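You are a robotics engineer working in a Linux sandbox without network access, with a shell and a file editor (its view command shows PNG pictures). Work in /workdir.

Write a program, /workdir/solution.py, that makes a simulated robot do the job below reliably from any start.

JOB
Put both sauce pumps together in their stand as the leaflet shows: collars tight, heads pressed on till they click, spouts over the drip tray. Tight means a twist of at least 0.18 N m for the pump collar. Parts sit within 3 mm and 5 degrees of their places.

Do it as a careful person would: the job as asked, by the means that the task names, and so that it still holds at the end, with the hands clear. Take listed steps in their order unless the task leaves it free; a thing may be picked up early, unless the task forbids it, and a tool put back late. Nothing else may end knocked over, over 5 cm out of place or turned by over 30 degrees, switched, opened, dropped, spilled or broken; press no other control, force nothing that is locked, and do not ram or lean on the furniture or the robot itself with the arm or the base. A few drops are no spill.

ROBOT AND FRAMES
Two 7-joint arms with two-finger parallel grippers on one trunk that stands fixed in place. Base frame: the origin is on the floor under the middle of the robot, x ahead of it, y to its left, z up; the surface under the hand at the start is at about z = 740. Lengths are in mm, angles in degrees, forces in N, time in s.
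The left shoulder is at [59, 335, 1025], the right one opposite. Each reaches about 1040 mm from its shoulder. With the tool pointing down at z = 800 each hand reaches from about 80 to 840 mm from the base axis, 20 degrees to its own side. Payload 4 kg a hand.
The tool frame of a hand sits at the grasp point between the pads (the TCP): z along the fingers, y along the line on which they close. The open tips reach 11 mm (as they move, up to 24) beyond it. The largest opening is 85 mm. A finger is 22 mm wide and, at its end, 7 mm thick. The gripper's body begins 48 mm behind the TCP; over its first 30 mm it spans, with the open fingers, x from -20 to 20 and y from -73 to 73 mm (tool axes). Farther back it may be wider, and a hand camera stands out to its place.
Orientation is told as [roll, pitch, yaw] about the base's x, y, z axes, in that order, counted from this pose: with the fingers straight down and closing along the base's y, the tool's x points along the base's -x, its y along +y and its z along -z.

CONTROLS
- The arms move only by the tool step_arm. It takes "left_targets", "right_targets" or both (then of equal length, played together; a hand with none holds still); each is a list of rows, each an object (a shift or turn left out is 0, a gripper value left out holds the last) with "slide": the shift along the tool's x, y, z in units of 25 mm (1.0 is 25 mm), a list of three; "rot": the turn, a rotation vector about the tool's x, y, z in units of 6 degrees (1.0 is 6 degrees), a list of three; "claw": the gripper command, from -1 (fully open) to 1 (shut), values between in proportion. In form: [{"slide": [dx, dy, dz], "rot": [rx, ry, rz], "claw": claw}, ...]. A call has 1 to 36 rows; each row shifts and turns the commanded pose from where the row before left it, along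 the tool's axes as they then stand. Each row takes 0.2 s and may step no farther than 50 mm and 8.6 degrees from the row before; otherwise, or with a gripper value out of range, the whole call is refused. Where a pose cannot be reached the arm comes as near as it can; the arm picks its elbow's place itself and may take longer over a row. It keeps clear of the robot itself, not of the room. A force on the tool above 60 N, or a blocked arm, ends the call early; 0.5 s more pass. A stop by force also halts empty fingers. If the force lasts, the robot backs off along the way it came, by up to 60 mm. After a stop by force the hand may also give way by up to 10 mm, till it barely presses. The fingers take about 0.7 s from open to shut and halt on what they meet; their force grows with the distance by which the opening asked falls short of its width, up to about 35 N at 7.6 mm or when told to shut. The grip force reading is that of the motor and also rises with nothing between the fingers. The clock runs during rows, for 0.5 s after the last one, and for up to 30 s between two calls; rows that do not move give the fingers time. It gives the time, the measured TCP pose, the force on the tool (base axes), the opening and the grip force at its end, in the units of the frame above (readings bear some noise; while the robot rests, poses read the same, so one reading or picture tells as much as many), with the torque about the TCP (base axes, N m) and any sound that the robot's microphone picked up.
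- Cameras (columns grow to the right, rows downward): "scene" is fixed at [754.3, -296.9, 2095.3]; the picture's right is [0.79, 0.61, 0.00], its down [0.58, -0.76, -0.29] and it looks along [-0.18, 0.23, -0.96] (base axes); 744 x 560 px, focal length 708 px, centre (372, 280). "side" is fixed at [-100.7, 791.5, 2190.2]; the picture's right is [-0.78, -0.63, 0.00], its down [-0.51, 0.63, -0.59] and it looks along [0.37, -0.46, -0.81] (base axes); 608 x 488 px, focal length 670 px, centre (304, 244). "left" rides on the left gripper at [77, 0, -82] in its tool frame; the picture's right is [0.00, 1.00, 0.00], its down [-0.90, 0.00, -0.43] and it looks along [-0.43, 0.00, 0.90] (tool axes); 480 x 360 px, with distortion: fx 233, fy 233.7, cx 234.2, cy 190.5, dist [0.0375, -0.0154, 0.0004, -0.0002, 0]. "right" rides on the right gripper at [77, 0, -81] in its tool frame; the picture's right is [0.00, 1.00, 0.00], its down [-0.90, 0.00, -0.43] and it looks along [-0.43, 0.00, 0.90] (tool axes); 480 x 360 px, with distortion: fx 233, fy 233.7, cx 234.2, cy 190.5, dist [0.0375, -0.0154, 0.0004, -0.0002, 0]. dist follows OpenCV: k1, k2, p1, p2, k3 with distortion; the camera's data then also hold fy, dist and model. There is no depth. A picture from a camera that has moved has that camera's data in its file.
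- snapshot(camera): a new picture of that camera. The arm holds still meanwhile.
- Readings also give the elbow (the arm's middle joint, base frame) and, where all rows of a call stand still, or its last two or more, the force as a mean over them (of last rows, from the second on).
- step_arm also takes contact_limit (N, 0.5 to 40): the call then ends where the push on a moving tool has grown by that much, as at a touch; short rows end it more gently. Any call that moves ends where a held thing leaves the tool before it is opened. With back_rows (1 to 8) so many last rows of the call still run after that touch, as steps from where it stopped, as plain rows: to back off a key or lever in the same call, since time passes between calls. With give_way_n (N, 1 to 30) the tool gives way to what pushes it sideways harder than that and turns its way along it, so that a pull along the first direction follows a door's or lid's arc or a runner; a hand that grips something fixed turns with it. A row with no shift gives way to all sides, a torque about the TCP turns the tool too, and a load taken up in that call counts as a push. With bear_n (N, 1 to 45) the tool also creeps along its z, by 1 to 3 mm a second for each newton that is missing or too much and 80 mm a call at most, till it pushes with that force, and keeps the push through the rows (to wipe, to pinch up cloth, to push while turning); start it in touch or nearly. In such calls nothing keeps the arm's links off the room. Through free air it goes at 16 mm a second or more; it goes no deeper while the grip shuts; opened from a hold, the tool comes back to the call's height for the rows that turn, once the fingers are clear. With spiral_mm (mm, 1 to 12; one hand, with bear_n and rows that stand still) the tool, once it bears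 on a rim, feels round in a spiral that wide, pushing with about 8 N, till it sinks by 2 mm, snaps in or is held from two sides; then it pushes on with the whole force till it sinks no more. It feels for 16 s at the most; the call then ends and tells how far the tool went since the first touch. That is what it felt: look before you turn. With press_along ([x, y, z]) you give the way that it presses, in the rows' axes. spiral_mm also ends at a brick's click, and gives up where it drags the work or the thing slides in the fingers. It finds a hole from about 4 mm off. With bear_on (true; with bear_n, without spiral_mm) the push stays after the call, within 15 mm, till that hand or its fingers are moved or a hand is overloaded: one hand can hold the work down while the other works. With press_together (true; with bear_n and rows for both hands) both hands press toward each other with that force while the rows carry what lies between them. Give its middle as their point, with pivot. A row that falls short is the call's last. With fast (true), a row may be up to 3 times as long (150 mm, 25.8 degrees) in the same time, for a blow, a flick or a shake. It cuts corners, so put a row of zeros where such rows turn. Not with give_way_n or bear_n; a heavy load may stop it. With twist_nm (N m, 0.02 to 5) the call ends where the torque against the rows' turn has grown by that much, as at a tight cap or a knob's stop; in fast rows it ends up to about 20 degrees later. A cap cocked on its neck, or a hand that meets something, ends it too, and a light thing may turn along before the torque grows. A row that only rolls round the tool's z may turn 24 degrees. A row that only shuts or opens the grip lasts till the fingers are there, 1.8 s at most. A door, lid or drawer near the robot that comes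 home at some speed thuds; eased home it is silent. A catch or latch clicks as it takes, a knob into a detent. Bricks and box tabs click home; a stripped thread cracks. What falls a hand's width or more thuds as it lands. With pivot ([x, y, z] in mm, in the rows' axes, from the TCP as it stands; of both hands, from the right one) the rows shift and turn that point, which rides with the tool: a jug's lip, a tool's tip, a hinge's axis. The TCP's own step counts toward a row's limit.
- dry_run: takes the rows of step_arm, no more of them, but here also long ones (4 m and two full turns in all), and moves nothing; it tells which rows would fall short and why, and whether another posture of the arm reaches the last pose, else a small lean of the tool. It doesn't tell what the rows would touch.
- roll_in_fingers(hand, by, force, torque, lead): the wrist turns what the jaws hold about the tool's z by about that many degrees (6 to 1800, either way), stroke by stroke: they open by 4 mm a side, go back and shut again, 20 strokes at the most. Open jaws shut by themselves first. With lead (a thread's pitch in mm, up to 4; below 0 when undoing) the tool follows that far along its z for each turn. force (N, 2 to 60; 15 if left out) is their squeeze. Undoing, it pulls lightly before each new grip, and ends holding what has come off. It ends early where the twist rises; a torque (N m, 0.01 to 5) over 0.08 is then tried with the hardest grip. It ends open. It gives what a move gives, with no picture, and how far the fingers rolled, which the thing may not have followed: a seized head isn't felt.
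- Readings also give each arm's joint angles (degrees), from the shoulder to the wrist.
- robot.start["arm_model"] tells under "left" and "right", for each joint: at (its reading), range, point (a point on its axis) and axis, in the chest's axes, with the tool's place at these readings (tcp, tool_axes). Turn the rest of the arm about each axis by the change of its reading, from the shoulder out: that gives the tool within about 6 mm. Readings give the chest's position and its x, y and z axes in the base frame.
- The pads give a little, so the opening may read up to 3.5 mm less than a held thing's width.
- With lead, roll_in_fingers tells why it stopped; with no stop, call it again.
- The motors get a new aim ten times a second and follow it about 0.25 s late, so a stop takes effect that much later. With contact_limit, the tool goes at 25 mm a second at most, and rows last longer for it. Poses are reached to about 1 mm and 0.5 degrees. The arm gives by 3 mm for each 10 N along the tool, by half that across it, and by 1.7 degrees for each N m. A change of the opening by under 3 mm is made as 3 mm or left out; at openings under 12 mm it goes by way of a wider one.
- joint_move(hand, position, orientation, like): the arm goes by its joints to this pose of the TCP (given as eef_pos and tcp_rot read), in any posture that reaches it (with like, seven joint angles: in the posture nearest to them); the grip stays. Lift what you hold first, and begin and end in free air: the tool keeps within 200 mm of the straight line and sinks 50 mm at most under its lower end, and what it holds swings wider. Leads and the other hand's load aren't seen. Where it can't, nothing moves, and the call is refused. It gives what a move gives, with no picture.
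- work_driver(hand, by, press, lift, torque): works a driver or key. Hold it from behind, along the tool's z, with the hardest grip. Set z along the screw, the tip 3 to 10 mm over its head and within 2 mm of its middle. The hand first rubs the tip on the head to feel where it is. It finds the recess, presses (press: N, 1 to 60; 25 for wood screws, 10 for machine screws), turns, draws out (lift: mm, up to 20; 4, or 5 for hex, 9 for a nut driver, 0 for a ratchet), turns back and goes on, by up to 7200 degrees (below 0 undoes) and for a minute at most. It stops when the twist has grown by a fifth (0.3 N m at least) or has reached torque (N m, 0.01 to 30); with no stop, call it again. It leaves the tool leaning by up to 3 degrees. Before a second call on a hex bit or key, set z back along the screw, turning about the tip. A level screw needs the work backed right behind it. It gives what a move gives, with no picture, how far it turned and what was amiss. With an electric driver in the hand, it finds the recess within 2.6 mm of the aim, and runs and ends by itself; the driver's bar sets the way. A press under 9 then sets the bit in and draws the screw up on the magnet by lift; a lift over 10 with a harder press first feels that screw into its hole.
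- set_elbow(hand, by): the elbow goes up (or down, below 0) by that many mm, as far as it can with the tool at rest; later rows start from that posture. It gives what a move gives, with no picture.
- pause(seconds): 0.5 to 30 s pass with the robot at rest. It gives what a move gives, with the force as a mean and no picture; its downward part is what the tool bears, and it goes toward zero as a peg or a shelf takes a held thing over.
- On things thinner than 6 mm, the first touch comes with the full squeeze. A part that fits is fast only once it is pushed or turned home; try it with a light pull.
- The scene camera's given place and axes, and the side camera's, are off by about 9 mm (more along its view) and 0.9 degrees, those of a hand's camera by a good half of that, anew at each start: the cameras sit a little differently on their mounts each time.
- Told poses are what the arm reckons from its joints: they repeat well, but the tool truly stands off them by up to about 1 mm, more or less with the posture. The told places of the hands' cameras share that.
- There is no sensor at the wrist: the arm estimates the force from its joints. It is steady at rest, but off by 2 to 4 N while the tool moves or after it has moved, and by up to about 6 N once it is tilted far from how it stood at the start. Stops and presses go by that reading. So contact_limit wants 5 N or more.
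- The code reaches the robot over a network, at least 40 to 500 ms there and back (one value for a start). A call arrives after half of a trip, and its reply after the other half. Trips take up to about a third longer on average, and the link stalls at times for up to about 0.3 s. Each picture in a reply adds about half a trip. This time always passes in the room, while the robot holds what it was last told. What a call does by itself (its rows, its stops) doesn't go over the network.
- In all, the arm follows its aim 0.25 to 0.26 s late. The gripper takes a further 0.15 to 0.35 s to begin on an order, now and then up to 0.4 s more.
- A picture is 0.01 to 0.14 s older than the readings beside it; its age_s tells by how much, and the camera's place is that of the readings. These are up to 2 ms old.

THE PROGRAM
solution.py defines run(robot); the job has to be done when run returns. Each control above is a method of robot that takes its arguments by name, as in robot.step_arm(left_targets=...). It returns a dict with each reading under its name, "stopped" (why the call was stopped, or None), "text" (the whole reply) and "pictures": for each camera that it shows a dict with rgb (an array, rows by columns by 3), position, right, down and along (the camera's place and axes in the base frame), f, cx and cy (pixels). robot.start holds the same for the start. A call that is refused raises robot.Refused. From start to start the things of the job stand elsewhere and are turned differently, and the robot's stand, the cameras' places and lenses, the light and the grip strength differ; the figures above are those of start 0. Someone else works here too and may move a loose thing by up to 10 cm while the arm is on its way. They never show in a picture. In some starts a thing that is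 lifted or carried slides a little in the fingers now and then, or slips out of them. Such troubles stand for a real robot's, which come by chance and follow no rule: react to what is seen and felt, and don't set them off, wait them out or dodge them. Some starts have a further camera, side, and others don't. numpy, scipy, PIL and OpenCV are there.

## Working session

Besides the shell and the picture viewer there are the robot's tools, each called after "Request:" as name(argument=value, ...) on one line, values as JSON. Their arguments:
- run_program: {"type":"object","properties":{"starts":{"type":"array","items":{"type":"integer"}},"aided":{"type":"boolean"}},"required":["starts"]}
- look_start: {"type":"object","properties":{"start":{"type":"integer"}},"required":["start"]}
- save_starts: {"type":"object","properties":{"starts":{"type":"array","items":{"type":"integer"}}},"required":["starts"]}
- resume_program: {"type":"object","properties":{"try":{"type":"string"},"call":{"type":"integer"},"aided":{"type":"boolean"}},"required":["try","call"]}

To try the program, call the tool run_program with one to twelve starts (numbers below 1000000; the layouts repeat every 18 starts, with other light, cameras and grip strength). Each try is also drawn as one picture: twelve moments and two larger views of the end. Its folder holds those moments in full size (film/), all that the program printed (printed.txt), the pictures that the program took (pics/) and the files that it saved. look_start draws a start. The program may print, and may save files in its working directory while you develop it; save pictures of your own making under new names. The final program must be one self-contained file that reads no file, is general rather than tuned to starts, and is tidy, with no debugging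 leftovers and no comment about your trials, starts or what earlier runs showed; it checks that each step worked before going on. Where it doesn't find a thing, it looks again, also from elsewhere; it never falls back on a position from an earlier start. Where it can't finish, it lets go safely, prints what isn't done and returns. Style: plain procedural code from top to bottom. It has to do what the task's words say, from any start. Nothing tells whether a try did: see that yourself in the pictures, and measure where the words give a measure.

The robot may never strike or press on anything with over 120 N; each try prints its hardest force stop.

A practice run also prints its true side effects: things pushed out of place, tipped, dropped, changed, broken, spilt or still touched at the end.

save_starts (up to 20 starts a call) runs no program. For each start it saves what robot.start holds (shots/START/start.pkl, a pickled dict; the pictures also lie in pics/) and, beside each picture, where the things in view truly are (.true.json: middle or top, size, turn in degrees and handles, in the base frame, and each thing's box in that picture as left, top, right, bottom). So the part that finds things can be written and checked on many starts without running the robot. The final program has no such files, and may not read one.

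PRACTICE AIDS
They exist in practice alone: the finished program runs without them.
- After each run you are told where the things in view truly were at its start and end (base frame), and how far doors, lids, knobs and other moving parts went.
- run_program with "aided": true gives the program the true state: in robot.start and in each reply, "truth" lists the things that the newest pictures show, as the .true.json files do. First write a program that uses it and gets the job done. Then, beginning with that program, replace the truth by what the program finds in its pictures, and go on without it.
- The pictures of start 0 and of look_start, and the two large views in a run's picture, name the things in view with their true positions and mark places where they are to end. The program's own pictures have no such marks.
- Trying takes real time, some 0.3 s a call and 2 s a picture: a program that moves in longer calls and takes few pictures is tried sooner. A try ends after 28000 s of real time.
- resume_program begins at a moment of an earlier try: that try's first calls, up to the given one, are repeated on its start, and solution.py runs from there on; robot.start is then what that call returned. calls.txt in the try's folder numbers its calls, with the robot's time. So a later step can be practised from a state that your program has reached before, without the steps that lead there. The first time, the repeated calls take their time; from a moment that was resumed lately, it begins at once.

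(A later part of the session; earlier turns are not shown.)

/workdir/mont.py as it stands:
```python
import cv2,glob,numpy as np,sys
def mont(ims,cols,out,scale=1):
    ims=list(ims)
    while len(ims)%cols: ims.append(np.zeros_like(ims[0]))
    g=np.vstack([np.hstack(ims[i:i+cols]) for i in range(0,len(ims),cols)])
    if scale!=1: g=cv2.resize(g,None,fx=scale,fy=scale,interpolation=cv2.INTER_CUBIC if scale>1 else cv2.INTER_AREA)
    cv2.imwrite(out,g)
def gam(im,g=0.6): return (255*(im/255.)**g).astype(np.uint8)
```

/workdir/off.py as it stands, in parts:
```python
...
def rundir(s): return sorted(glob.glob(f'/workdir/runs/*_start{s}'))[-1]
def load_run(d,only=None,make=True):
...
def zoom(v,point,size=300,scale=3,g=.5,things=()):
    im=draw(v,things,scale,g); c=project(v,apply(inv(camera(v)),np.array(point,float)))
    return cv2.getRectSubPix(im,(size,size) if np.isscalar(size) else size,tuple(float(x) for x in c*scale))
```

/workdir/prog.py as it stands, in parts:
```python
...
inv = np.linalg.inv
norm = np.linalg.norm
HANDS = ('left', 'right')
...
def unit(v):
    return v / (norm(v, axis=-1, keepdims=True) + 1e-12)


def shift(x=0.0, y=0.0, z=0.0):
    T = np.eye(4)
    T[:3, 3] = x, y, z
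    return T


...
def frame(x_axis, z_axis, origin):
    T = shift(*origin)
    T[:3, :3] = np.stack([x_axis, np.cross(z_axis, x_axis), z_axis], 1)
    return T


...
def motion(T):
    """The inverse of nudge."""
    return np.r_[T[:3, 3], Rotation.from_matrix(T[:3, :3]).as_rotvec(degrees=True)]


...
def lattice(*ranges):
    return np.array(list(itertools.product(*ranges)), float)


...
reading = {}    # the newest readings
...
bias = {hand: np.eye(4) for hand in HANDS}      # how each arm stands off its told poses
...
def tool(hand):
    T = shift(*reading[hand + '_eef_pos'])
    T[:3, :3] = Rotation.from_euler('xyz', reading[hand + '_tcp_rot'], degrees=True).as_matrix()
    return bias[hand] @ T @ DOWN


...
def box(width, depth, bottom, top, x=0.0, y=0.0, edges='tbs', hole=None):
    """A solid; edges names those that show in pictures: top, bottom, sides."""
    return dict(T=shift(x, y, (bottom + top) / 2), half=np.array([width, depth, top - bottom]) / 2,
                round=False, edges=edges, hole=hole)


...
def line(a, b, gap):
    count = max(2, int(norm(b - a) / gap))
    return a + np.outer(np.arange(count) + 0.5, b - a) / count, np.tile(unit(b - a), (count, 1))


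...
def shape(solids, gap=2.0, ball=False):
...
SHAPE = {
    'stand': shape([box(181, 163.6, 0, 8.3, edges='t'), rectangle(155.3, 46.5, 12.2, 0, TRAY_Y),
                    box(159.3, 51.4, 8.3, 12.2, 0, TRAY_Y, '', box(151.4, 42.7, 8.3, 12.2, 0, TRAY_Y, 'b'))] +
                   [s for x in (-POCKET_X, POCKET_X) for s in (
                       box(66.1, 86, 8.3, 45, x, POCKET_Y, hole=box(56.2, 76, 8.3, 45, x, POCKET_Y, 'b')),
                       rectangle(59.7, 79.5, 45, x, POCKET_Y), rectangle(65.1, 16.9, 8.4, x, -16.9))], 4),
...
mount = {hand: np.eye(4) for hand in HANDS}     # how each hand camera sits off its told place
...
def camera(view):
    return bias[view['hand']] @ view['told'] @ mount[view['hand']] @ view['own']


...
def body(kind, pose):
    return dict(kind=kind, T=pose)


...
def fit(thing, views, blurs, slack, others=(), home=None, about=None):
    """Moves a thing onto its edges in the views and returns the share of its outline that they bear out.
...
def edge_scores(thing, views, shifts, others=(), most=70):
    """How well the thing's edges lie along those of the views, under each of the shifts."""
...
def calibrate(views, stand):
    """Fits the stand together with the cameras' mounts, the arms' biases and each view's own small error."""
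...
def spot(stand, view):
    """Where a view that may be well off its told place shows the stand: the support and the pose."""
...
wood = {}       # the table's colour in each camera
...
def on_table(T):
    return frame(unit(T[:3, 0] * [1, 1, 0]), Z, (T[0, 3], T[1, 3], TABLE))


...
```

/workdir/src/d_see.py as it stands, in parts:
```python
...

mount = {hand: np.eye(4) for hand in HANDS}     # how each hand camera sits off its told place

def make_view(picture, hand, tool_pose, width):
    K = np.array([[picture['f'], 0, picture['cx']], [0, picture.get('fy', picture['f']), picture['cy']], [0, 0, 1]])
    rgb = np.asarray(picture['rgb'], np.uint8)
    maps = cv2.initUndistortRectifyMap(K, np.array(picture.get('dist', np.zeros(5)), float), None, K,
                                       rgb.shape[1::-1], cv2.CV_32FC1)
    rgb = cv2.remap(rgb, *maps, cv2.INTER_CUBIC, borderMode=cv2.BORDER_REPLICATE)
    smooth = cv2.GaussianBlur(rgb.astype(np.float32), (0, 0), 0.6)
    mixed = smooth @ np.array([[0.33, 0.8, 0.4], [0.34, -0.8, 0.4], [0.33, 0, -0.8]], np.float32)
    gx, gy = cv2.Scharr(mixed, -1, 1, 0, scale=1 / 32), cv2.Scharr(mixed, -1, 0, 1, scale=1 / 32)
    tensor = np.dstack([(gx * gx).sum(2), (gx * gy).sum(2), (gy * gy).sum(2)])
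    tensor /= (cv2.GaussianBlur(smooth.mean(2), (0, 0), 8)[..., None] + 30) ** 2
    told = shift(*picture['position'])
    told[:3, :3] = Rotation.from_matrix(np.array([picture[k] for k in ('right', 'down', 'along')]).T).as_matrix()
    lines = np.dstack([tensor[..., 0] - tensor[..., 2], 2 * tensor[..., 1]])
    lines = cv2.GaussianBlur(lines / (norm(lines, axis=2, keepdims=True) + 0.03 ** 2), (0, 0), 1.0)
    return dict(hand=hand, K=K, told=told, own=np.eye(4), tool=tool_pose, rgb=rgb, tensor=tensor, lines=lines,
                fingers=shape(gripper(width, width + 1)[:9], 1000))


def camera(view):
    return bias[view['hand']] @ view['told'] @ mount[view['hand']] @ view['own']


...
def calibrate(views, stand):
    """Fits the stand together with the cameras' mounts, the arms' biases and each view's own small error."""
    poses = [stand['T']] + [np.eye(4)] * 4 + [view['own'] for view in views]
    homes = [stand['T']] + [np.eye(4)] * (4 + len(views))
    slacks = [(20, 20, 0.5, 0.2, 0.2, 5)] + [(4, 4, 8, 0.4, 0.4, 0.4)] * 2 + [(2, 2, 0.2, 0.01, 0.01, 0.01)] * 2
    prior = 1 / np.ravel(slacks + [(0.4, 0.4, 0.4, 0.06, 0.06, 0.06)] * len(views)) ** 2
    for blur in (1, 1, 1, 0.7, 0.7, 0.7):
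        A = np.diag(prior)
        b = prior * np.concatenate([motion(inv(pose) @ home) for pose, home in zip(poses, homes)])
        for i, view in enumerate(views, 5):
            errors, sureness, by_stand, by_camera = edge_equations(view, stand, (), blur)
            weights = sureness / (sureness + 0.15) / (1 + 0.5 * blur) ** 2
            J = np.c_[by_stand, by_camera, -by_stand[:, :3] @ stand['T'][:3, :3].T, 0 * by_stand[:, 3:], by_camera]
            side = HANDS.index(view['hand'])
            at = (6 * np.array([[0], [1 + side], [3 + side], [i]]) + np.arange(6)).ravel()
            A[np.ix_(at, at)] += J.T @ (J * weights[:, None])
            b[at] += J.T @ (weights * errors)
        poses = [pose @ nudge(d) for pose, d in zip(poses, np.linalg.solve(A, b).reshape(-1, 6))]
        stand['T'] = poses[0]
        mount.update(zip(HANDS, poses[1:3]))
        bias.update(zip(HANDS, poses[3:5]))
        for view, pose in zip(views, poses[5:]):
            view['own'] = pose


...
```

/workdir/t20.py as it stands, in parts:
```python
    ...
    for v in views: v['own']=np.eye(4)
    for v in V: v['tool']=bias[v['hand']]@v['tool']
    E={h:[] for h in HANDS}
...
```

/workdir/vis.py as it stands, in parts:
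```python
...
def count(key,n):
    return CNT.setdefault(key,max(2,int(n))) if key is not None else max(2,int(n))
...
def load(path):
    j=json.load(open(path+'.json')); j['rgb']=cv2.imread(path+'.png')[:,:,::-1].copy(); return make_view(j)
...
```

View /workdir/v/a.png

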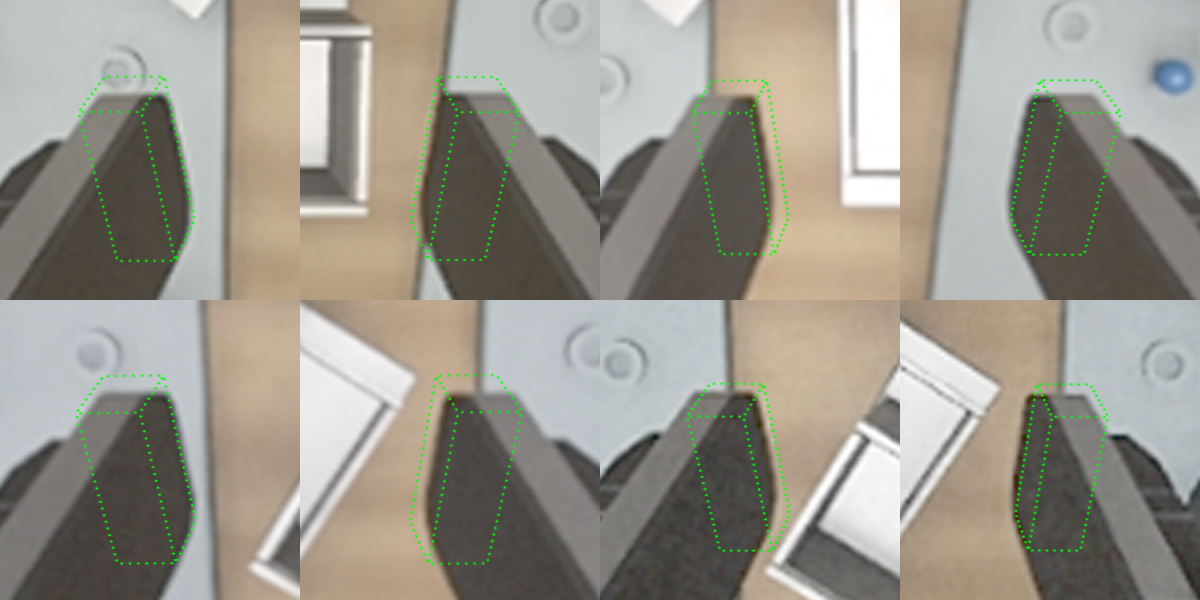

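```bash
cd /workdir && cat > t22.py <<'EOF'
from off import *
data=[]
for s in [100,101,102,103,104,105,106,107,109]+list(range(36,45)):
    d=rundir(s)
    for h in HANDS: mount[h]=np.eye(4); bias[h]=np.eye(4)
    if s<100: continue
    st=pickle.load(open(sorted(glob.glob(d+'/state*.pkl'))[0],'rb')); wood.update(st['wood'])
    V,tr=load_run(d,lambda i:i<9)
    stand=body('stand',on_table(st['things'][0]['T'])); views=V[1:9]
    for view in views:
        view['support'], T = spot(stand, view)
        view['own'] = inv(camera(view)) @ stand['T'] @ inv(T) @ camera(view)
    calibrate(views,stand)
    for h in HANDS:
        vs=[]
        for v in views:
            if v['hand']!=h: continue
            v['own']=np.eye(4)
            vs.append(dict(hand='left',K=v['K'],told=inv(bias[h]@v['tool'])@camera(v),own=np.eye(4),tool=np.eye(4),rgb=v['rgb'],tensor=v['tensor'],fingers=shape([box(1,1,-300,-299)],1000)))
        data.append((s,h,vs))
for h in HANDS: mount[h]=np.eye(4); bias[h]=np.eye(4)
pickle.dump(data,open('fing.pkl','wb'))
EOF
python t22.py; cat > t23.py <<'EOF'
from off import *
data=pickle.load(open('fing.pkl','rb'))
def ev(p,show=False):
    a,inner,outer,top=p
    SHAPE['pads']=shape([box(2*a,outer-inner,top-22,top,y=s*(inner+outer)/2,edges='ts') for s in (1,-1)],1)
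    R=[]
    for s,h,vs in data:
        b=body('pads',np.eye(4)); sup=fit(b,vs[1:3],(2,2,1.5,1,1,.7,.7),(.1,3,3,.05,.05,.05))
        R.append(np.r_[b['T'][:3,3],sup])
        if show: print(s,h,R[-1])
    return np.array(R)
p=np.array([11,42.5,49.5,9.]); best=ev(p)[:,3].mean()
for step in (1,.5,.25):
    for i in (0,1,2,3)*2:
        for sg in (1,-1):
            q=p.copy(); q[i]+=sg*step; r=ev(q); 
            sc=r[:,3].mean()-.05*abs(r[:,2].mean())
            if sc>best: best,p=sc,q
    print(step,p,best)
r=ev(p,True); print(r.mean(0),r.std(0))
ims=[]
for s,h,vs in data[:4]:
    v=vs[1]; b=body('pads',np.eye(4)); fit(b,vs[1:3],(2,2,1.5,1,1,.7,.7),(.1,3,3,.05,.05,.05))
    ims.append(np.hstack([zoom(v,np.array([0,y,5]),300,4,.5,[b]) for y in (-46,46)]))
cv2.imwrite('v/a.png',np.vstack([np.hstack(ims[:2]),np.hstack(ims[2:])]))
EOF
rm -f v/a.png; python t23.py
```

```text
1 [11.  42.5 49.5  9. ] 0.33843011936957984
0.5 [10.5 42.5 50.   9. ] 0.3521042323244103
0.25 [10.25 42.25 50.    8.75] 0.36421767283052453
100 left [-0.19  0.45  0.85  0.5 ]
100 right [ 0.55 -0.4   0.71  0.4 ]
101 left [-0.45  0.57  0.4   0.52]
101 right [ 0.08 -0.56  1.34  0.4 ]
102 left [-0.48  0.55 -0.21  0.39]
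102 right [ 0.29 -1.03  0.38  0.31]
103 left [-0.05 -0.2  -0.82  0.31]
103 right [ 0.31 -1.17  0.04  0.37]
104 left [ 0.04  0.42 -0.4   0.34]
104 right [ 0.48 -0.7   0.76  0.34]
105 left [0.11 0.49 0.28 0.48]
105 right [ 0.23 -1.37  0.11  0.35]
106 left [-0.04  0.56  0.56  0.45]
106 right [ 0.57 -1.1   1.    0.34]
107 left [-0.08 -0.55  0.85  0.39]
107 right [0.63 0.8  1.07 0.29]
109 left [-0.06  0.08 -0.59  0.28]
109 right [-0.11 -0.46 -3.84  0.24]
[ 0.1  -0.2   0.14  0.37] [0.32 0.69 1.13 0.08]
```

View /workdir/v/a.png

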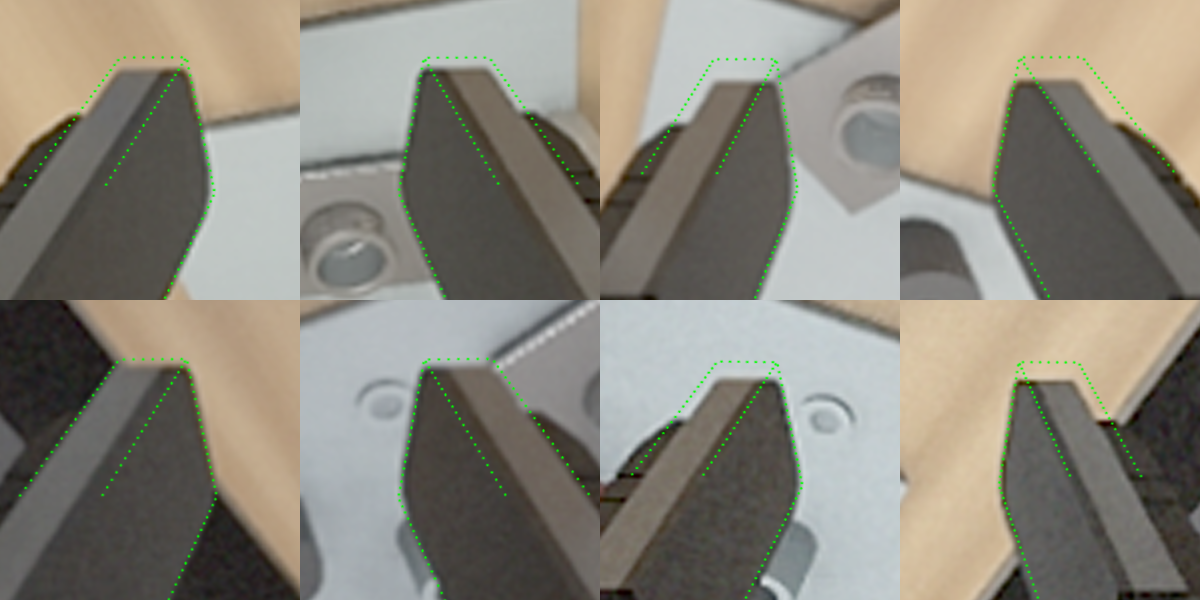

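```bash
cd /workdir && cat > t23.py <<'EOF'
from off import *
data=pickle.load(open('fing.pkl','rb'))
for s,h,vs in data:
    for v in vs:
        t=v['tensor']; lines=np.dstack([t[...,0]-t[...,2],2*t[...,1]]); v['lines']=cv2.GaussianBlur(lines/(norm(lines,axis=2,keepdims=True)+.03**2),(0,0),1.)
sh=lattice(np.arange(-4,4.1),np.arange(-2,2.1),np.arange(-6,6.1))
def one(vs):
    b=body('pads',np.eye(4)); b['T']=shift(*sh[edge_scores(b,vs,sh,most=200).argmax()])
    return b,fit(b,vs[1:3],(1.5,1,1,.7,.7),(3,3,3,.05,.05,.05))
def ev(p,show=False):
    a,inner,outer,top=p
    SHAPE['pads']=shape([box(2*a,outer-inner,top-16,top,y=s*(inner+outer)/2,edges='ts') for s in (1,-1)],1)
    R=[]
    for s,h,vs in data:
        b,sup=one(vs)
        R.append(np.r_[b['T'][:3,3],sup])
        if show: print(s,h,R[-1])
    return np.array(R)
p=np.array([10.5,42.5,49.5,8.]); best=ev(p)[:,3].mean()
for step in (1,.5,.25):
    for i in (0,1,2)*2:
        for sg in (1,-1):
            q=p.copy(); q[i]+=sg*step; r=ev(q); 
            sc=r[:,3].mean()
            if sc>best: best,p=sc,q
    print(step,p,best)
r=ev(p,True); print(r.mean(0),r.std(0))
ims=[]
for s,h,vs in data[:4]:
    v=vs[1]; b,_=one(vs)
    ims.append(np.hstack([zoom(v,np.array([0,y,5]),300,4,.5,[b]) for y in (-46,46)]))
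cv2.imwrite('v/a.png',np.vstack([np.hstack(ims[:2]),np.hstack(ims[2:])]))
EOF
rm -f v/a.png; python t23.py
```

```text
1 [ 9.5 42.5 50.5  8. ] 0.41129052596111504
0.5 [ 9.5 42.5 51.   8. ] 0.41273622457402565
0.25 [ 9.5  42.75 51.25  8.  ] 0.4156838755709209
100 left [-1.52  0.4   3.02  0.5 ]
100 right [-0.14 -0.5   2.9   0.46]
101 left [-1.57  0.53  2.69  0.61]
101 right [-0.6  -0.56  3.6   0.48]
102 left [-1.94  0.42  2.43  0.36]
102 right [ 1.89  0.5  -0.06  0.4 ]
103 left [-1.46 -0.07  2.51  0.29]
103 right [-0.16  1.49  2.67  0.4 ]
104 left [-1.19  0.53  2.6   0.36]
104 right [-0.16  1.64  3.34  0.41]
105 left [-0.86  0.38  2.71  0.53]
105 right [-0.39 -1.58  2.63  0.42]
106 left [-1.34  0.6   2.56  0.45]
106 right [ 0.55 -1.39  2.77  0.42]
107 left [-1.68 -0.45  2.64  0.44]
107 right [-3.26  1.6   2.93  0.36]
109 left [-0.91 -0.25  2.54  0.23]
109 right [-2.91 -2.16  1.85  0.35]
[-0.98  0.06  2.58  0.42] [1.17 1.03 0.73 0.08]
```

View /workdir/v/a.png

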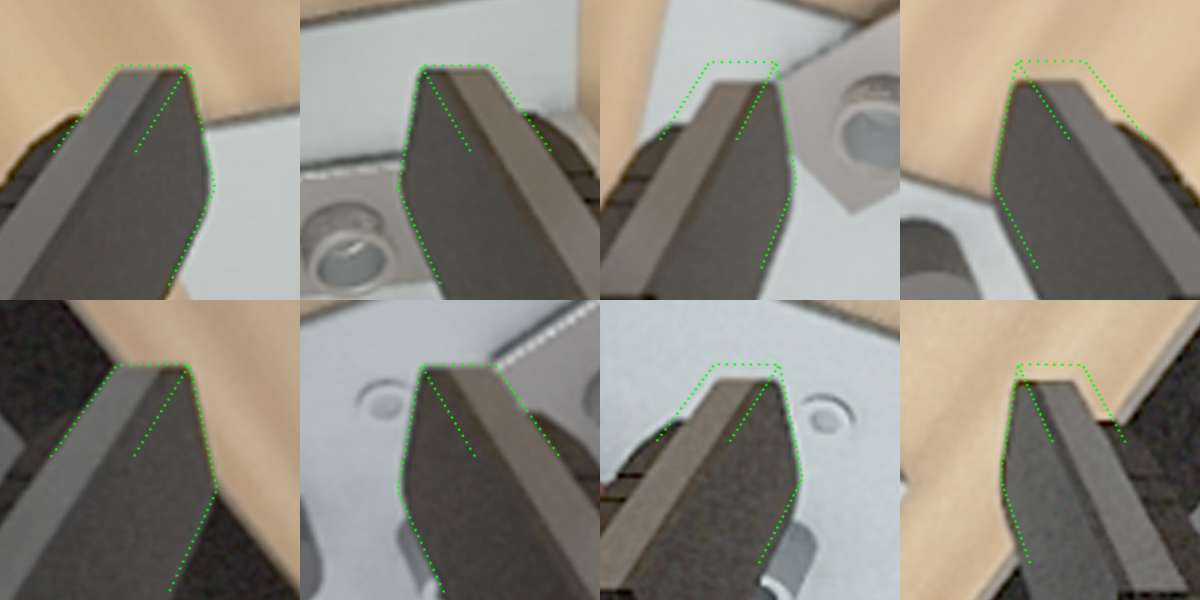

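```bash
cd /workdir && cat > t24.py <<'EOF'
from off import *
data=pickle.load(open('fing.pkl','rb'))
SHAPE['pads']=shape([box(22,7,-6,10.6,y=s*46,edges='ts') for s in (1,-1)],1)
ims=[]
for s,h,vs in data:
    if h=='left' and s>101: continue
    v=vs[1]; b=body('pads',np.eye(4))
    print(s,h,v['K'][0,0],v['K'][1,1],v['K'][:2,2],v['told'][:3,3],motion(inv(frame(Y,unit(np.array([-.43,0,.9])),(0,0,0)))@v['told'])[3:])
    ims.append(np.hstack([zoom(v,np.array([0,y,5]),200,3,.5,[b]) for y in (-46,46)]))
ims.append(ims[0]*0)
cv2.imwrite('v/a.png',np.vstack([np.hstack(ims[i:i+3]) for i in (0,3,6,9)]))
EOF
rm -f v/a.png; python t24.py
```

```text
100 left 233.0 233.7 [234.2 190.5] [ 72.36   1.95 -82.12] [-0.12  0.56  0.08]
100 right 233.0 233.7 [234.2 190.5] [ 73.86  -5.99 -88.53] [ 0.01 -0.24  0.04]
101 left 233.0 233.7 [234.2 190.5] [ 72.44   2.15 -79.12] [ 0.25 -0.28  0.54]
101 right 233.0 233.7 [234.2 190.5] [ 79.11   6.4  -90.69] [-0.31  0.08 -0.43]
102 right 233.0 233.7 [234.2 190.5] [ 70.67  -1.24 -66.45] [ 0.11  0.04 -0.01]
103 right 233.0 233.7 [234.2 190.5] [ 77.62  -7.7  -87.16] [ 0.13 -0.24 -0.17]
104 right 233.0 233.7 [234.2 190.5] [ 79.08   0.61 -84.27] [-0.81 -0.16  0.17]
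105 right 233.0 233.7 [234.2 190.5] [ 73.89  -1.36 -85.74] [-0.38  0.1  -0.02]
106 right 233.0 233.7 [234.2 190.5] [ 68.76  -1.38 -72.95] [0.14 0.45 0.1 ]
107 right 233.0 233.7 [234.2 190.5] [ 78.53   0.21 -84.01] [-0.41 -0.3   0.31]
109 right 233.0 233.7 [234.2 190.5] [ 71.11   1.09 -78.22] [-0.23 -0.17 -0.23]
```

View /workdir/v/a.png

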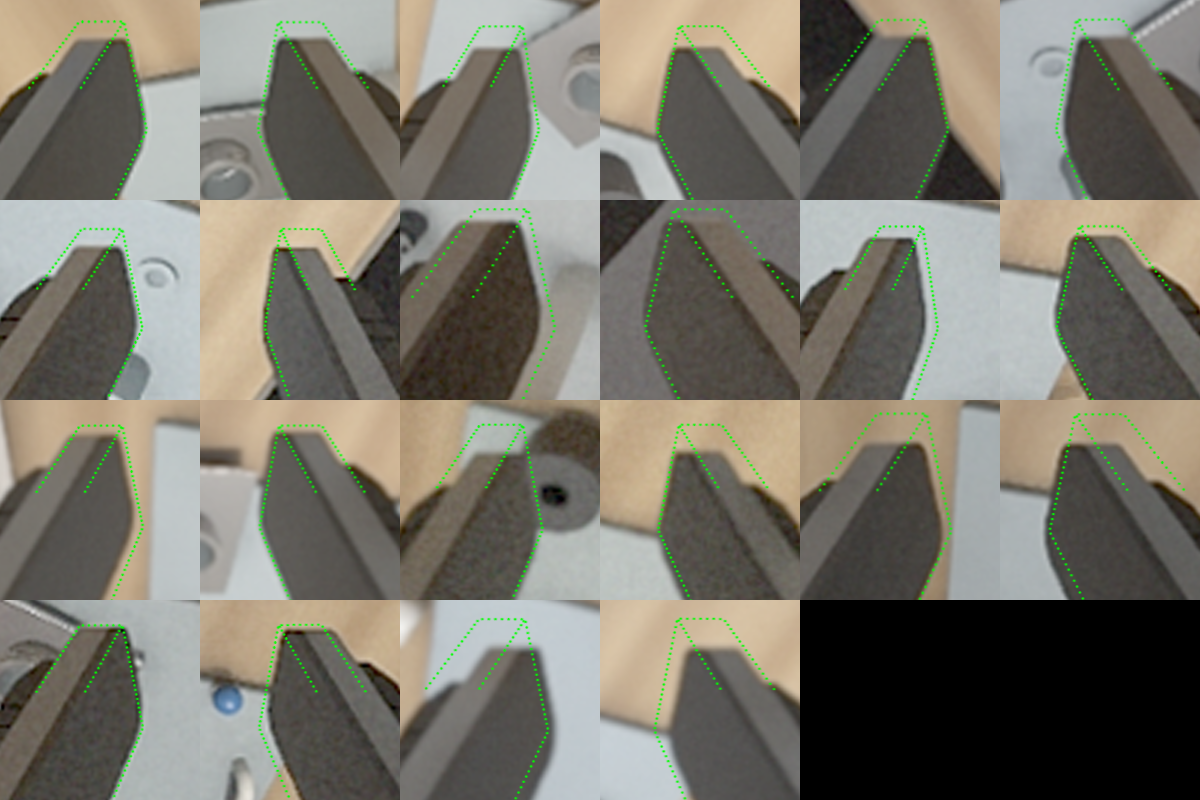

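```bash
cd /workdir && cat > t23.py <<'EOF'
from off import *
data=pickle.load(open('fing.pkl','rb'))
for s,h,vs in data:
    for v in vs:
        t=v['tensor']; lines=np.dstack([t[...,0]-t[...,2],2*t[...,1]]); v['lines']=cv2.GaussianBlur(lines/(norm(lines,axis=2,keepdims=True)+.03**2),(0,0),1.)
sh=lattice(np.arange(-8,4.1,.7),np.arange(-3,3.1,.7),np.arange(-6,6.1,1))
def model(a,inner,outer,top=11):
    m=shape([box(2*a,outer-inner,top-20,top,y=s*(inner+outer)/2,edges='') for s in (1,-1)],1)
    cr=[]
    for s in (1,-1):
        p=lambda x,y,z:np.array([x,s*y,z],float)
        cr+=[line(p(a,inner,top),p(a,outer,top),.4),line(p(a,inner,top),p(-a,inner,top),1),line(p(-a,inner,top),p(-a,inner,top-20),1),line(p(a,outer,top),p(a,outer,top-6),.6)]
    m['creases']=cr
    return m
def one(vs):
    b=body('pads',np.eye(4)); b['T']=shift(*sh[edge_scores(b,vs,sh,most=200).argmax()])
    return b,fit(b,vs,(1.5,1,1,.7,.7),(3,3,3,.05,.05,.3))
def ev(p,show=False):
    SHAPE['pads']=model(*p)
    R=[]
    for s,h,vs in data:
        b,sup=one(vs)
        R.append(np.r_[b['T'][:3,3],motion(b['T'])[5],sup])
        if show: print(s,h,R[-1])
    return np.array(R)
p=np.array([9,42.5,49.5]); best=ev(p)[:,4].mean()
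for step in (1,.5,.25):
    for i in (0,2)*2:
        for sg in (1,-1):
            q=p.copy(); q[i]+=sg*step; r=ev(q); 
            sc=r[:,4].mean()
            if sc>best: best,p=sc,q
    print(step,p,best)
r=ev(p,True); print(r.mean(0),r.std(0))
ims=[]
for s,h,vs in data[:12]:
    v=vs[1]; b,_=one(vs)
    ims.append(np.hstack([zoom(v,np.array([0,y,5]),200,3,.5,[b]) for y in (-46,46)]))
cv2.imwrite('v/a.png',np.vstack([np.hstack(ims[i:i+3]) for i in (0,3,6,9)]))
EOF
rm -f v/a.png; python t23.py
```

```text
1 [10.  42.5 50.5] 0.41564930532799466
0.5 [ 9.5 42.5 51. ] 0.427249957344531
0.25 [ 9.5  42.5  50.75] 0.43073412240555853
100 left [-0.85  0.25 -0.45 -0.1   0.64]
100 right [-0.44 -0.91 -0.55  0.17  0.37]
101 left [-0.9   0.64 -0.89  0.12  0.56]
101 right [-0.23 -0.79  0.06  0.08  0.39]
102 left [-1.3   0.41 -1.01 -0.06  0.57]
102 right [ 0.72  0.56 -0.27 -0.17  0.29]
103 left [-1.14  0.33 -1.19 -0.13  0.52]
103 right [-0.08  0.76 -0.16 -0.01  0.36]
104 left [-0.89  0.84 -0.77 -0.35  0.5 ]
104 right [ 0.3   1.23 -0.16 -0.37  0.4 ]
105 left [-0.27  0.29 -0.94 -0.29  0.55]
105 right [-0.32 -1.69 -0.78  0.02  0.4 ]
106 left [-0.75  0.68 -0.76  0.09  0.4 ]
106 right [ 0.82 -1.54 -1.11  0.15  0.31]
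107 left [-1.2  -0.53 -0.92  0.07  0.49]
107 right [-2.53  1.85  0.1  -0.24  0.3 ]
109 left [-0.37 -0.5  -0.9   0.09  0.39]
109 right [-2.61 -1.87 -1.87  0.3   0.31]
[-0.67  0.   -0.7  -0.03  0.43] [0.89 1.01 0.48 0.19 0.1 ]
```

View /workdir/v/a.png

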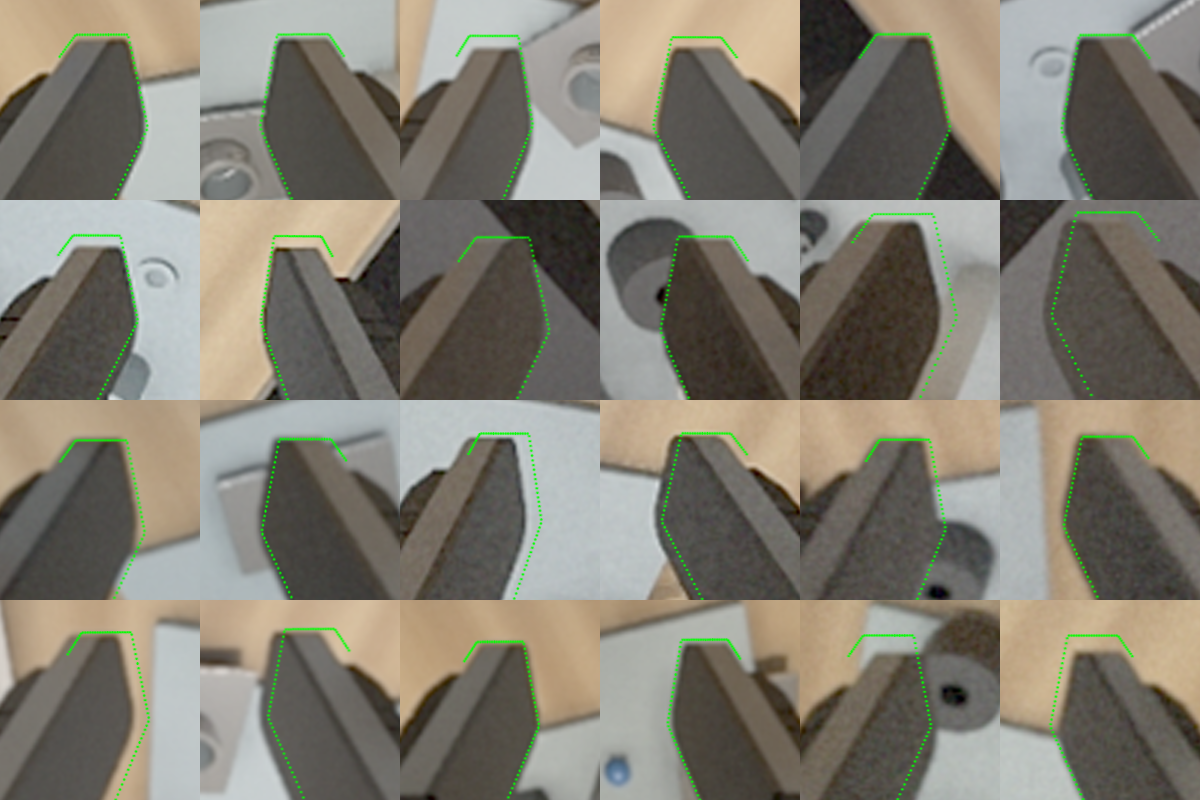

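```bash
cd /workdir && cat > t24.py <<'EOF'
from off import *
data=pickle.load(open('fing.pkl','rb'))
for s,h,vs in data[:10]:
    print(s,h,[motion(inv(vs[0]['told'])@v['told']) for v in vs[1:]])
d=rundir(103); L=pickle.load(open(d+'/log.pkl','rb'))
for i,(n,k,r) in enumerate(L[:40]):
    if n=='snapshot': print(i,n,k,list(r.keys()),r['pictures'][k['camera']]['position'],r['pictures'][k['camera']].get('age_s'))
    else: print(i,n,list(k.keys()),r.get('time'),r.get('right_eef_pos'))
EOF
python t24.py | cut -c1-250
```

```text
100 left [array([-0.09,  1.02,  0.25,  0.06,  0.02, -0.02]), array([-0.12,  0.03, -0.16,  0.05,  0.08,  0.01]), array([-0.68,  0.4 , -0.02,  0.12,  0.13,  0.11])]
100 right [array([ 0.21,  1.9 ,  0.5 , -0.06,  0.16, -0.01]), array([ 0.57, -0.74, -0.74,  0.01,  0.1 , -0.02]), array([ 2.67,  0.42, -0.41,  0.07,  0.13,  0.  ])]
101 left [array([-0.26,  0.79,  0.57, -0.06, -0.06, -0.01]), array([-0.18,  0.49, -0.04,  0.01, -0.05, -0.02]), array([-1.29,  0.54,  0.27, -0.07, -0.1 , -0.09])]
101 right [array([ 0.74,  2.27,  0.9 , -0.01, -0.14, -0.05]), array([ 0.92, -0.06, -0.32,  0.  , -0.05,  0.01]), array([ 3.01,  0.92, -0.02, -0.04, -0.05, -0.04])]
102 left [array([-0.38,  0.34, -0.26,  0.04, -0.02,  0.04]), array([ 0.56,  0.29, -0.17, -0.01, -0.04, -0.01]), array([-0.14, -0.72, -0.2 , -0.  ,  0.  , -0.  ])]
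102 right [array([-1.86,  1.08, -0.44,  0.04,  0.04,  0.01]), array([ 1.41,  0.98, -0.37,  0.07,  0.02,  0.04]), array([-0.36,  3.47,  0.97,  0.12,  0.06,  0.04])]
103 left [array([-1.12, -0.54,  0.09,  0.07,  0.07, -0.  ]), array([ 0.02, -0.29, -0.02, -0.04,  0.06, -0.1 ]), array([-0.32, -1.  , -0.39,  0.02,  0.08, -0.01])]
103 right [array([-1.98,  0.78, -0.48, -0.01,  0.04, -0.07]), array([ 0.85,  0.52, -0.51,  0.11,  0.  , -0.01]), array([0.34, 3.05, 0.66, 0.05, 0.05, 0.06])]
104 left [array([-0.98, -0.2 ,  0.04,  0.09,  0.11,  0.  ]), array([ 0.13,  0.32,  0.39, -0.11,  0.09, -0.01]), array([-0.18, -0.85, -0.28, -0.12,  0.27, -0.01])]
104 right [array([-1.99,  1.04, -0.44, -0.17,  0.11,  0.06]), array([ 0.53,  1.14, -0.59,  0.12,  0.01,  0.07]), array([-0.61,  3.55,  0.6 ,  0.08,  0.26,  0.18])]
0 start [] 0.0 [457.9, -292.4, 1076.3]
1 set_elbow ['hand', 'by'] 1.7 [457.9, -292.4, 1076.3]
2 set_elbow ['hand', 'by'] 3.7 [457.9, -292.4, 1076.4]
3 step_arm ['right_targets'] 10.6 [333.1, -339.8, 1027.3]
4 step_arm ['left_targets'] 18.3 [333.1, -339.8, 1027.3]
5 snapshot {'camera': 'left'} ['stopped', 'text', 'taken', 'truth', 'pictures'] [ 539.    10.1 1100.6] 0.04
6 step_arm ['left_targets'] 21.9 [333.1, -339.8, 1027.3]
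7 snapshot {'camera': 'left'} ['stopped', 'text', 'taken', 'truth', 'pictures'] [ 539.    10.1 1100.6] 0.048
8 step_arm ['left_targets'] 26.0 [333.1, -339.7, 1027.3]
9 snapshot {'camera': 'left'} ['stopped', 'text', 'taken', 'truth', 'pictures'] [ 533.6   15.8 1012. ] 0.025
10 step_arm ['left_targets'] 31.7 [333.1, -339.7, 1027.3]
11 snapshot {'camera': 'left'} ['stopped', 'text', 'taken', 'truth', 'pictures'] [559.5 -73.2 981.3] 0.022
12 step_arm ['left_targets'] 37.4 [333.1, -339.8, 1027.3]
13 set_elbow ['hand', 'by'] 38.8 [333.1, -339.8, 1027.3]
14 snapshot {'camera': 'left'} ['stopped', 'text', 'taken', 'truth', 'pictures'] [ 466.6  -66.9 1011.7] 0.029
15 step_arm ['left_targets'] 46.3 [333.1, -339.8, 1027.3]
16 step_arm ['right_targets'] 50.0 [495.7, -9.9, 996.4]
17 set_elbow ['hand', 'by'] 51.3 [495.6, -9.6, 996.7]
18 snapshot {'camera': 'right'} ['stopped', 'text', 'taken', 'truth', 'pictures'] [ 541.4  -10.  1099.8] 0.027
19 step_arm ['right_targets'] 56.4 [511.0, -18.0, 929.5]
20 snapshot {'camera': 'right'} ['stopped', 'text', 'taken', 'truth', 'pictures'] [ 530.3  -93.4 1011.5] 0.049
21 step_arm ['right_targets'] 62.0 [498.5, -48.7, 899.3]
22 set_elbow ['hand', 'by'] 63.8 [498.4, -48.6, 899.4]
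23 snapshot {'camera': 'right'} ['stopped', 'text', 'taken', 'truth', 'pictures'] [564.4  -6.9 981.3] 0.052
24 step_arm ['right_targets'] 69.5 [531.7, -49.1, 929.3]
25 set_elbow ['hand', 'by'] 71.5 [531.7, -49.1, 929.4]
26 snapshot {'camera': 'right'} ['stopped', 'text', 'taken', 'truth', 'pictures'] [ 472.1   -3.6 1011.6] 0.037
27 step_arm ['right_targets'] 74.7 [531.7, -49.1, 929.4]
28 step_arm ['right_targets'] 81.4 [475.4, -29.5, 976.9]
29 snapshot {'camera': 'right'} ['stopped', 'text', 'taken', 'truth', 'pictures'] [ 521.2  -29.9 1080.1] 0.045
30 step_arm ['right_targets'] 84.7 [564.5, -170.4, 933.8]
31 snapshot {'camera': 'right'} ['stopped', 'text', 'taken', 'truth', 'pictures'] [ 601.5 -170.6 1040.7] 0.027
32 step_arm ['right_targets'] 88.0 [564.8, -320.3, 933.6]
33 snapshot {'camera': 'right'} ['stopped', 'text', 'taken', 'truth', 'pictures'] [ 602.3 -320.6 1040.5] 0.03
34 step_arm ['right_targets'] 93.7 [580.2, -259.4, 935.8]
35 set_elbow ['hand', 'by'] 95.5 [580.3, -259.5, 936.1]
36 snapshot {'camera': 'right'} ['stopped', 'text', 'taken', 'truth', 'pictures'] [ 581.2 -300.3 1040.9] 0.049
37 step_arm ['right_targets'] 98.7 [420.0, -259.0, 935.1]
38 snapshot {'camera': 'right'} ['stopped', 'text', 'taken', 'truth', 'pictures'] [ 421.7 -300.1 1040. ] 0.032
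39 step_arm ['right_targets'] 103.9 [278.0, -249.7, 946.3]
```

```bash
cd /workdir && cat > t24.py <<'EOF'
from off import *
for s in [100,101,102,103,104,105,106,107,109]:
    d=rundir(s); L=pickle.load(open(d+'/log.pkl','rb')); R={h:[] for h in HANDS}
    for n,k,r in L:
        if n=='snapshot':
            h=k['camera']; p=r['pictures'][h]; T=P.tool(h)
            told=shift(*p['position']); told[:3,:3]=np.array([p[k] for k in('right','down','along')]).T
            R[h].append((T,told))
        elif n!='dry_run': P.reading.update(r)
    for h in HANDS:
        A=np.vstack([np.c_[np.eye(3),T[:3,:3]] for T,_ in R[h]]); b=np.concatenate([c[:3,3]-T[:3,3] for T,c in R[h]])
        p=np.linalg.lstsq(A,b,rcond=None)[0]; res=(b-A@p).reshape(-1,3)
        rot=np.array([motion(inv(inv(R[h][0][0])@R[h][0][1])@inv(T)@c)[3:] for T,c in R[h]])
        print(s,h,len(R[h]),'base',p[:3],'tool',p[3:],'res',res.std(0),abs(res).max(0),'rot sd',rot.std(0))
print(L[5][2]['text'], L[5][2]['taken'])
EOF
python t24.py | cut -c1-250
```

```text
100 left 65 base [ 0.2  -0.53  0.97] tool [ 76.89  -0.01 -81.47] res [0.16 0.17 0.12] [0.47 0.51 0.31] rot sd [0.05 0.04 0.03]
100 right 59 base [0.67 1.54 0.3 ] tool [ 76.91  -0.02 -81.64] res [0.14 0.2  0.15] [0.3  0.54 0.46] rot sd [0.05 0.05 0.04]
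101 left 48 base [ 0.16 -0.52  1.16] tool [ 76.9    0.03 -81.24] res [0.16 0.17 0.18] [0.44 0.4  0.43] rot sd [0.04 0.04 0.07]
101 right 47 base [0.49 1.56 0.46] tool [ 76.88   0.06 -81.47] res [0.16 0.18 0.15] [0.4  0.48 0.39] rot sd [0.04 0.04 0.03]
102 left 56 base [-0.61 -0.24  1.04] tool [ 76.92   0.02 -81.55] res [0.18 0.2  0.2 ] [0.82 0.51 0.59] rot sd [0.04 0.04 0.03]
102 right 62 base [ 1.81 -0.42  0.56] tool [ 76.91   0.03 -81.46] res [0.21 0.19 0.16] [0.72 0.46 0.46] rot sd [0.04 0.04 0.04]
103 left 84 base [-0.46 -0.19  0.83] tool [ 76.91   0.03 -81.55] res [0.2  0.19 0.17] [0.49 0.64 0.59] rot sd [0.04 0.03 0.04]
103 right 87 base [ 1.64 -0.4   0.36] tool [ 76.87   0.05 -81.56] res [0.17 0.18 0.19] [0.42 0.6  0.48] rot sd [0.04 0.04 0.03]
104 left 24 base [-0.64 -0.04  0.64] tool [ 77.01   0.02 -81.95] res [0.33 0.19 0.18] [1.26 0.54 0.47] rot sd [0.07 0.06 0.03]
104 right 27 base [ 1.62 -0.81  0.32] tool [ 76.93  -0.08 -81.61] res [0.14 0.18 0.19] [0.36 0.46 0.56] rot sd [0.08 0.08 0.04]
105 left 48 base [ 0.48 -0.49  1.17] tool [ 73.94   0.06 -75.24] res [0.17 0.22 0.19] [0.35 0.51 0.54] rot sd [0.05 0.05 0.04]
105 right 47 base [-0.05  2.14  0.74] tool [ 76.83   0.06 -81.35] res [0.19 0.18 0.19] [0.43 0.45 0.42] rot sd [0.04 0.05 0.04]
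106 left 43 base [ 0.33 -0.74  1.18] tool [ 76.94   0.05 -81.77] res [0.19 0.2  0.23] [0.47 0.49 0.64] rot sd [0.04 0.05 0.03]
106 right 52 base [0.91 2.31 0.52] tool [ 76.89  -0.02 -81.67] res [0.16 0.17 0.19] [0.4  0.4  0.55] rot sd [0.04 0.04 0.03]
107 left 55 base [-0.37  0.63  1.43] tool [ 76.89  -0.04 -81.42] res [0.24 0.18 0.26] [0.79 0.55 0.89] rot sd [0.05 0.04 0.03]
107 right 46 base [-0.3  -2.36  0.49] tool [ 76.88   0.08 -81.64] res [0.17 0.19 0.26] [0.38 0.44 0.83] rot sd [0.05 0.04 0.04]
109 left 100 base [0.86 0.12 1.39] tool [ 76.86  -0.   -81.48] res [0.17 0.15 0.14] [0.46 0.42 0.39] rot sd [0.03 0.04 0.04]
109 right 89 base [-2.14  1.14  0.52] tool [ 76.97  -0.03 -81.62] res [0.16 0.16 0.16] [0.37 0.42 0.37] rot sd [0.04 0.03 0.03]
taken 
```

```bash
cd /workdir && cat > sub.py <<'EOF'
def sub(f, a, b, n=1):
    f='/workdir/'+f
    s=open(f).read(); assert s.count(a)>=1, (f,a); assert n!=1 or s.count(a)==1,(f,a,s.count(a)); open(f,'w').write(s.replace(a,b))
def between(f, a, b, new):
    f='/workdir/'+f
    s=open(f).read(); i=s.index(a); j=s.index(b,i+1) if b else len(s); open(f,'w').write(s[:i]+new+s[j:])
EOF
python - <<'EOF'
from sub import *
sub('src/d_see.py', "mount = {hand: np.eye(4) for hand in HANDS}     # how each hand camera sits off its told place", "mount = {}      # each hand camera's pose in its tool frame")
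sub('src/d_see.py', """    told = shift(*picture['position'])
    told[:3, :3] = Rotation.from_matrix(np.array([picture[k] for k in ('right', 'down', 'along')]).T).as_matrix()
""", """    told = shift(*picture['position'])
    told[:3, :3] = Rotation.from_matrix(np.array([picture[k] for k in ('right', 'down', 'along')]).T).as_matrix()
    mount.setdefault(hand, inv(tool_pose) @ told)
""")
sub('src/d_see.py', "K=K, told=told, own", "K=K, own")
sub('src/d_see.py', "    return bias[view['hand']] @ view['told'] @ mount[view['hand']] @ view['own']", "    return view['tool'] @ mount[view['hand']] @ view['own']")
sub('src/d_see.py', """    poses = [stand['T']] + [np.eye(4)] * 4 + [view['own'] for view in views]
    homes = [stand['T']] + [np.eye(4)] * (4 + len(views))
""", """    homes = [stand['T']] + [mount[hand] for hand in HANDS] + [np.eye(4)] * (2 + len(views))
    poses = homes[:5] + [view['own'] for view in views]
    told = [view['tool'] for view in views]
""")
sub('src/d_see.py', "(2, 2, 0.2, 0.01, 0.01, 0.01)", "(1, 1, 0.5, 0.01, 0.01, 0.01)")
sub('src/d_see.py', """        for view, pose in zip(views, poses[5:]):
            view['own'] = pose
""", """        for view, T, own in zip(views, told, poses[5:]):
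            view.update(tool=bias[view['hand']] @ T, own=own)
""")
sub('t20.py', "for h in HANDS: mount[h]=np.eye(4); bias[h]=np.eye(4)", "mount.clear(); bias.update({h:np.eye(4) for h in HANDS})")
sub('t20.py', "for v in V: v['tool']=", "for v in V[9:]: v['tool']=")
sub('t22.py', "    for h in HANDS: mount[h]=np.eye(4); bias[h]=np.eye(4)", "    mount.clear(); bias.update({h:np.eye(4) for h in HANDS})")
sub('t22.py', "told=inv(bias[h]@v['tool'])@camera(v),own=np.eye(4)", "own=mount[h]")
sub('t23.py', "data=pickle", "mount['left']=np.eye(4)\ndata=pickle")
EOF
python t20.py 100 101 102 103 104 105 106 107 109; python t22.py; rm -f v/a.png; python t23.py
```

```text
100 bias [array([ 0.08,  0.29, -0.08]), array([-0.08, -0.28,  0.05])] own rms [0.08 0.11 0.12 0.01 0.01 0.01] stand [ 0.04  0.19 -0.06]
   left 39 rms 0.7 base [-0.08 -0.43] tool [-0.03 -0.18] rest 0.57
   right 45 rms 0.75 base [-0.05 -0.35] tool [-0.07 -0.  ] rest 0.7
101 bias [array([ 0.09,  0.08, -0.06]), array([-0.09, -0.08, -0.  ])] own rms [0.09 0.09 0.19 0.01 0.01 0.01] stand [0.06 0.18 0.01]
   left 33 rms 0.37 base [0.02 0.26] tool [-0.13  0.09] rest 0.28
   right 34 rms 0.56 base [0.26 0.43] tool [-0.12  0.13] rest 0.37
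102 bias [array([ 0.32, -0.09, -0.18]), array([-0.31,  0.09, -0.18])] own rms [0.13 0.15 0.14 0.02 0.01 0.01] stand [0.35 0.15 0.02]
   left 24 rms 0.73 base [ 0.67 -0.35] tool [-0.27 -0.  ] rest 0.54
   right 51 rms 0.66 base [ 0.17 -0.45] tool [-0.25  0.05] rest 0.56
103 bias [array([-0.06, -0.18, -0.09]), array([ 0.07,  0.18, -0.02])] own rms [0.09 0.11 0.1  0.02 0.01 0.02] stand [ 0.12  0.06 -0.09]
   left 12 rms 0.56 base [-0.21  0.44] tool [-0.02  0.13] rest 0.38
   right 49 rms 0.6 base [-0.02  0.33] tool [-0.23 -0.11] rest 0.55
104 bias [array([ 0.18, -0.1 ,  0.09]), array([-0.18,  0.1 ,  0.12])] own rms [0.15 0.22 0.43 0.01 0.01 0.01] stand [-0.2   0.08  0.01]
   left 36 rms 1.08 base [ 0.51 -0.72] tool [ 0.04 -0.29] rest 0.74
   right 48 rms 0.94 base [ 0.32 -0.6 ] tool [ 0.02 -0.51] rest 0.64
105 bias [array([-0.5 ,  0.68,  0.01]), array([ 0.5 , -0.67, -0.04])] own rms [0.08 0.1  0.14 0.01 0.02 0.01] stand [0.03 0.02 0.07]
   left 36 rms 0.62 base [-0.54  0.54] tool [-0.02 -0.06] rest 0.34
   right 35 rms 0.92 base [-0.66  0.63] tool [0.25 0.29] rest 0.61
106 bias [array([ 0.34, -0.09, -0.05]), array([-0.34,  0.1 , -0.19])] own rms [0.12 0.19 0.18 0.02 0.01 0.02] stand [0.24 0.01 0.04]
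   left 35 rms 0.58 base [ 0.   -0.11] tool [-0.13  0.13] rest 0.56
   right 56 rms 0.43 base [-0.16 -0.07] tool [-0.12 -0.21] rest 0.34
107 bias [array([ 0.33, -0.39, -0.14]), array([-0.33,  0.38, -0.01])] own rms [0.14 0.1  0.1  0.01 0.01 0.02] stand [ 0.15  0.08 -0.03]
   left 53 rms 0.87 base [-0.23  0.67] tool [-0.12 -0.14] rest 0.7
   right 57 rms 0.95 base [-0.16  0.27] tool [-0.06  0.51] rest 0.8
109 bias [array([ 0.08, -0.39,  0.  ]), array([-0.08,  0.4 , -0.07])] own rms [0.05 0.08 0.09 0.01 0.01 0.01] stand [0.06 0.11 0.12]
   left 28 rms 0.66 base [-0.02 -0.32] tool [0.02 0.04] rest 0.62
   right 58 rms 0.49 base [-0.18 -0.13] tool [-0.27  0.07] rest 0.39
1 [10.  42.5 50.5] 0.7863953808002209
0.5 [ 9.5 42.5 51. ] 0.8232470635899803
0.25 [ 9.5  42.5  50.75] 0.8402311120087615
100 left [-0.94  0.15 -0.51  0.    0.87]
100 right [-1.04  0.19 -0.66  0.03  0.87]
101 left [-1.1   0.21 -0.65 -0.02  0.86]
101 right [-1.29  0.3   0.22  0.02  0.85]
102 left [-1.29  0.4  -1.11 -0.15  0.79]
102 right [-0.94  0.33 -0.74 -0.05  0.74]
103 left [-1.02  0.07 -1.14 -0.13  0.86]
103 right [-0.99  0.17 -0.92 -0.07  0.86]
104 left [-0.77  0.75 -0.51 -0.44  0.81]
104 right [-0.79  0.44  0.15 -0.29  0.85]
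105 left [-0.78  0.25 -0.63 -0.16  0.84]
105 right [-1.15  0.07 -0.96 -0.05  0.86]
106 left [-0.85  0.38 -0.98  0.04  0.8 ]
106 right [-0.96  0.16 -0.91  0.03  0.84]
107 left [-0.93 -0.07 -0.84  0.18  0.87]
107 right [-1.33 -0.09 -0.23  0.21  0.87]
109 left [-1.02 -0.17 -0.92  0.22  0.83]
109 right [-1.32 -0.01 -1.37  0.1   0.83]
[-1.03  0.2  -0.71 -0.03  0.84] [0.18 0.22 0.41 0.16 0.03]
```

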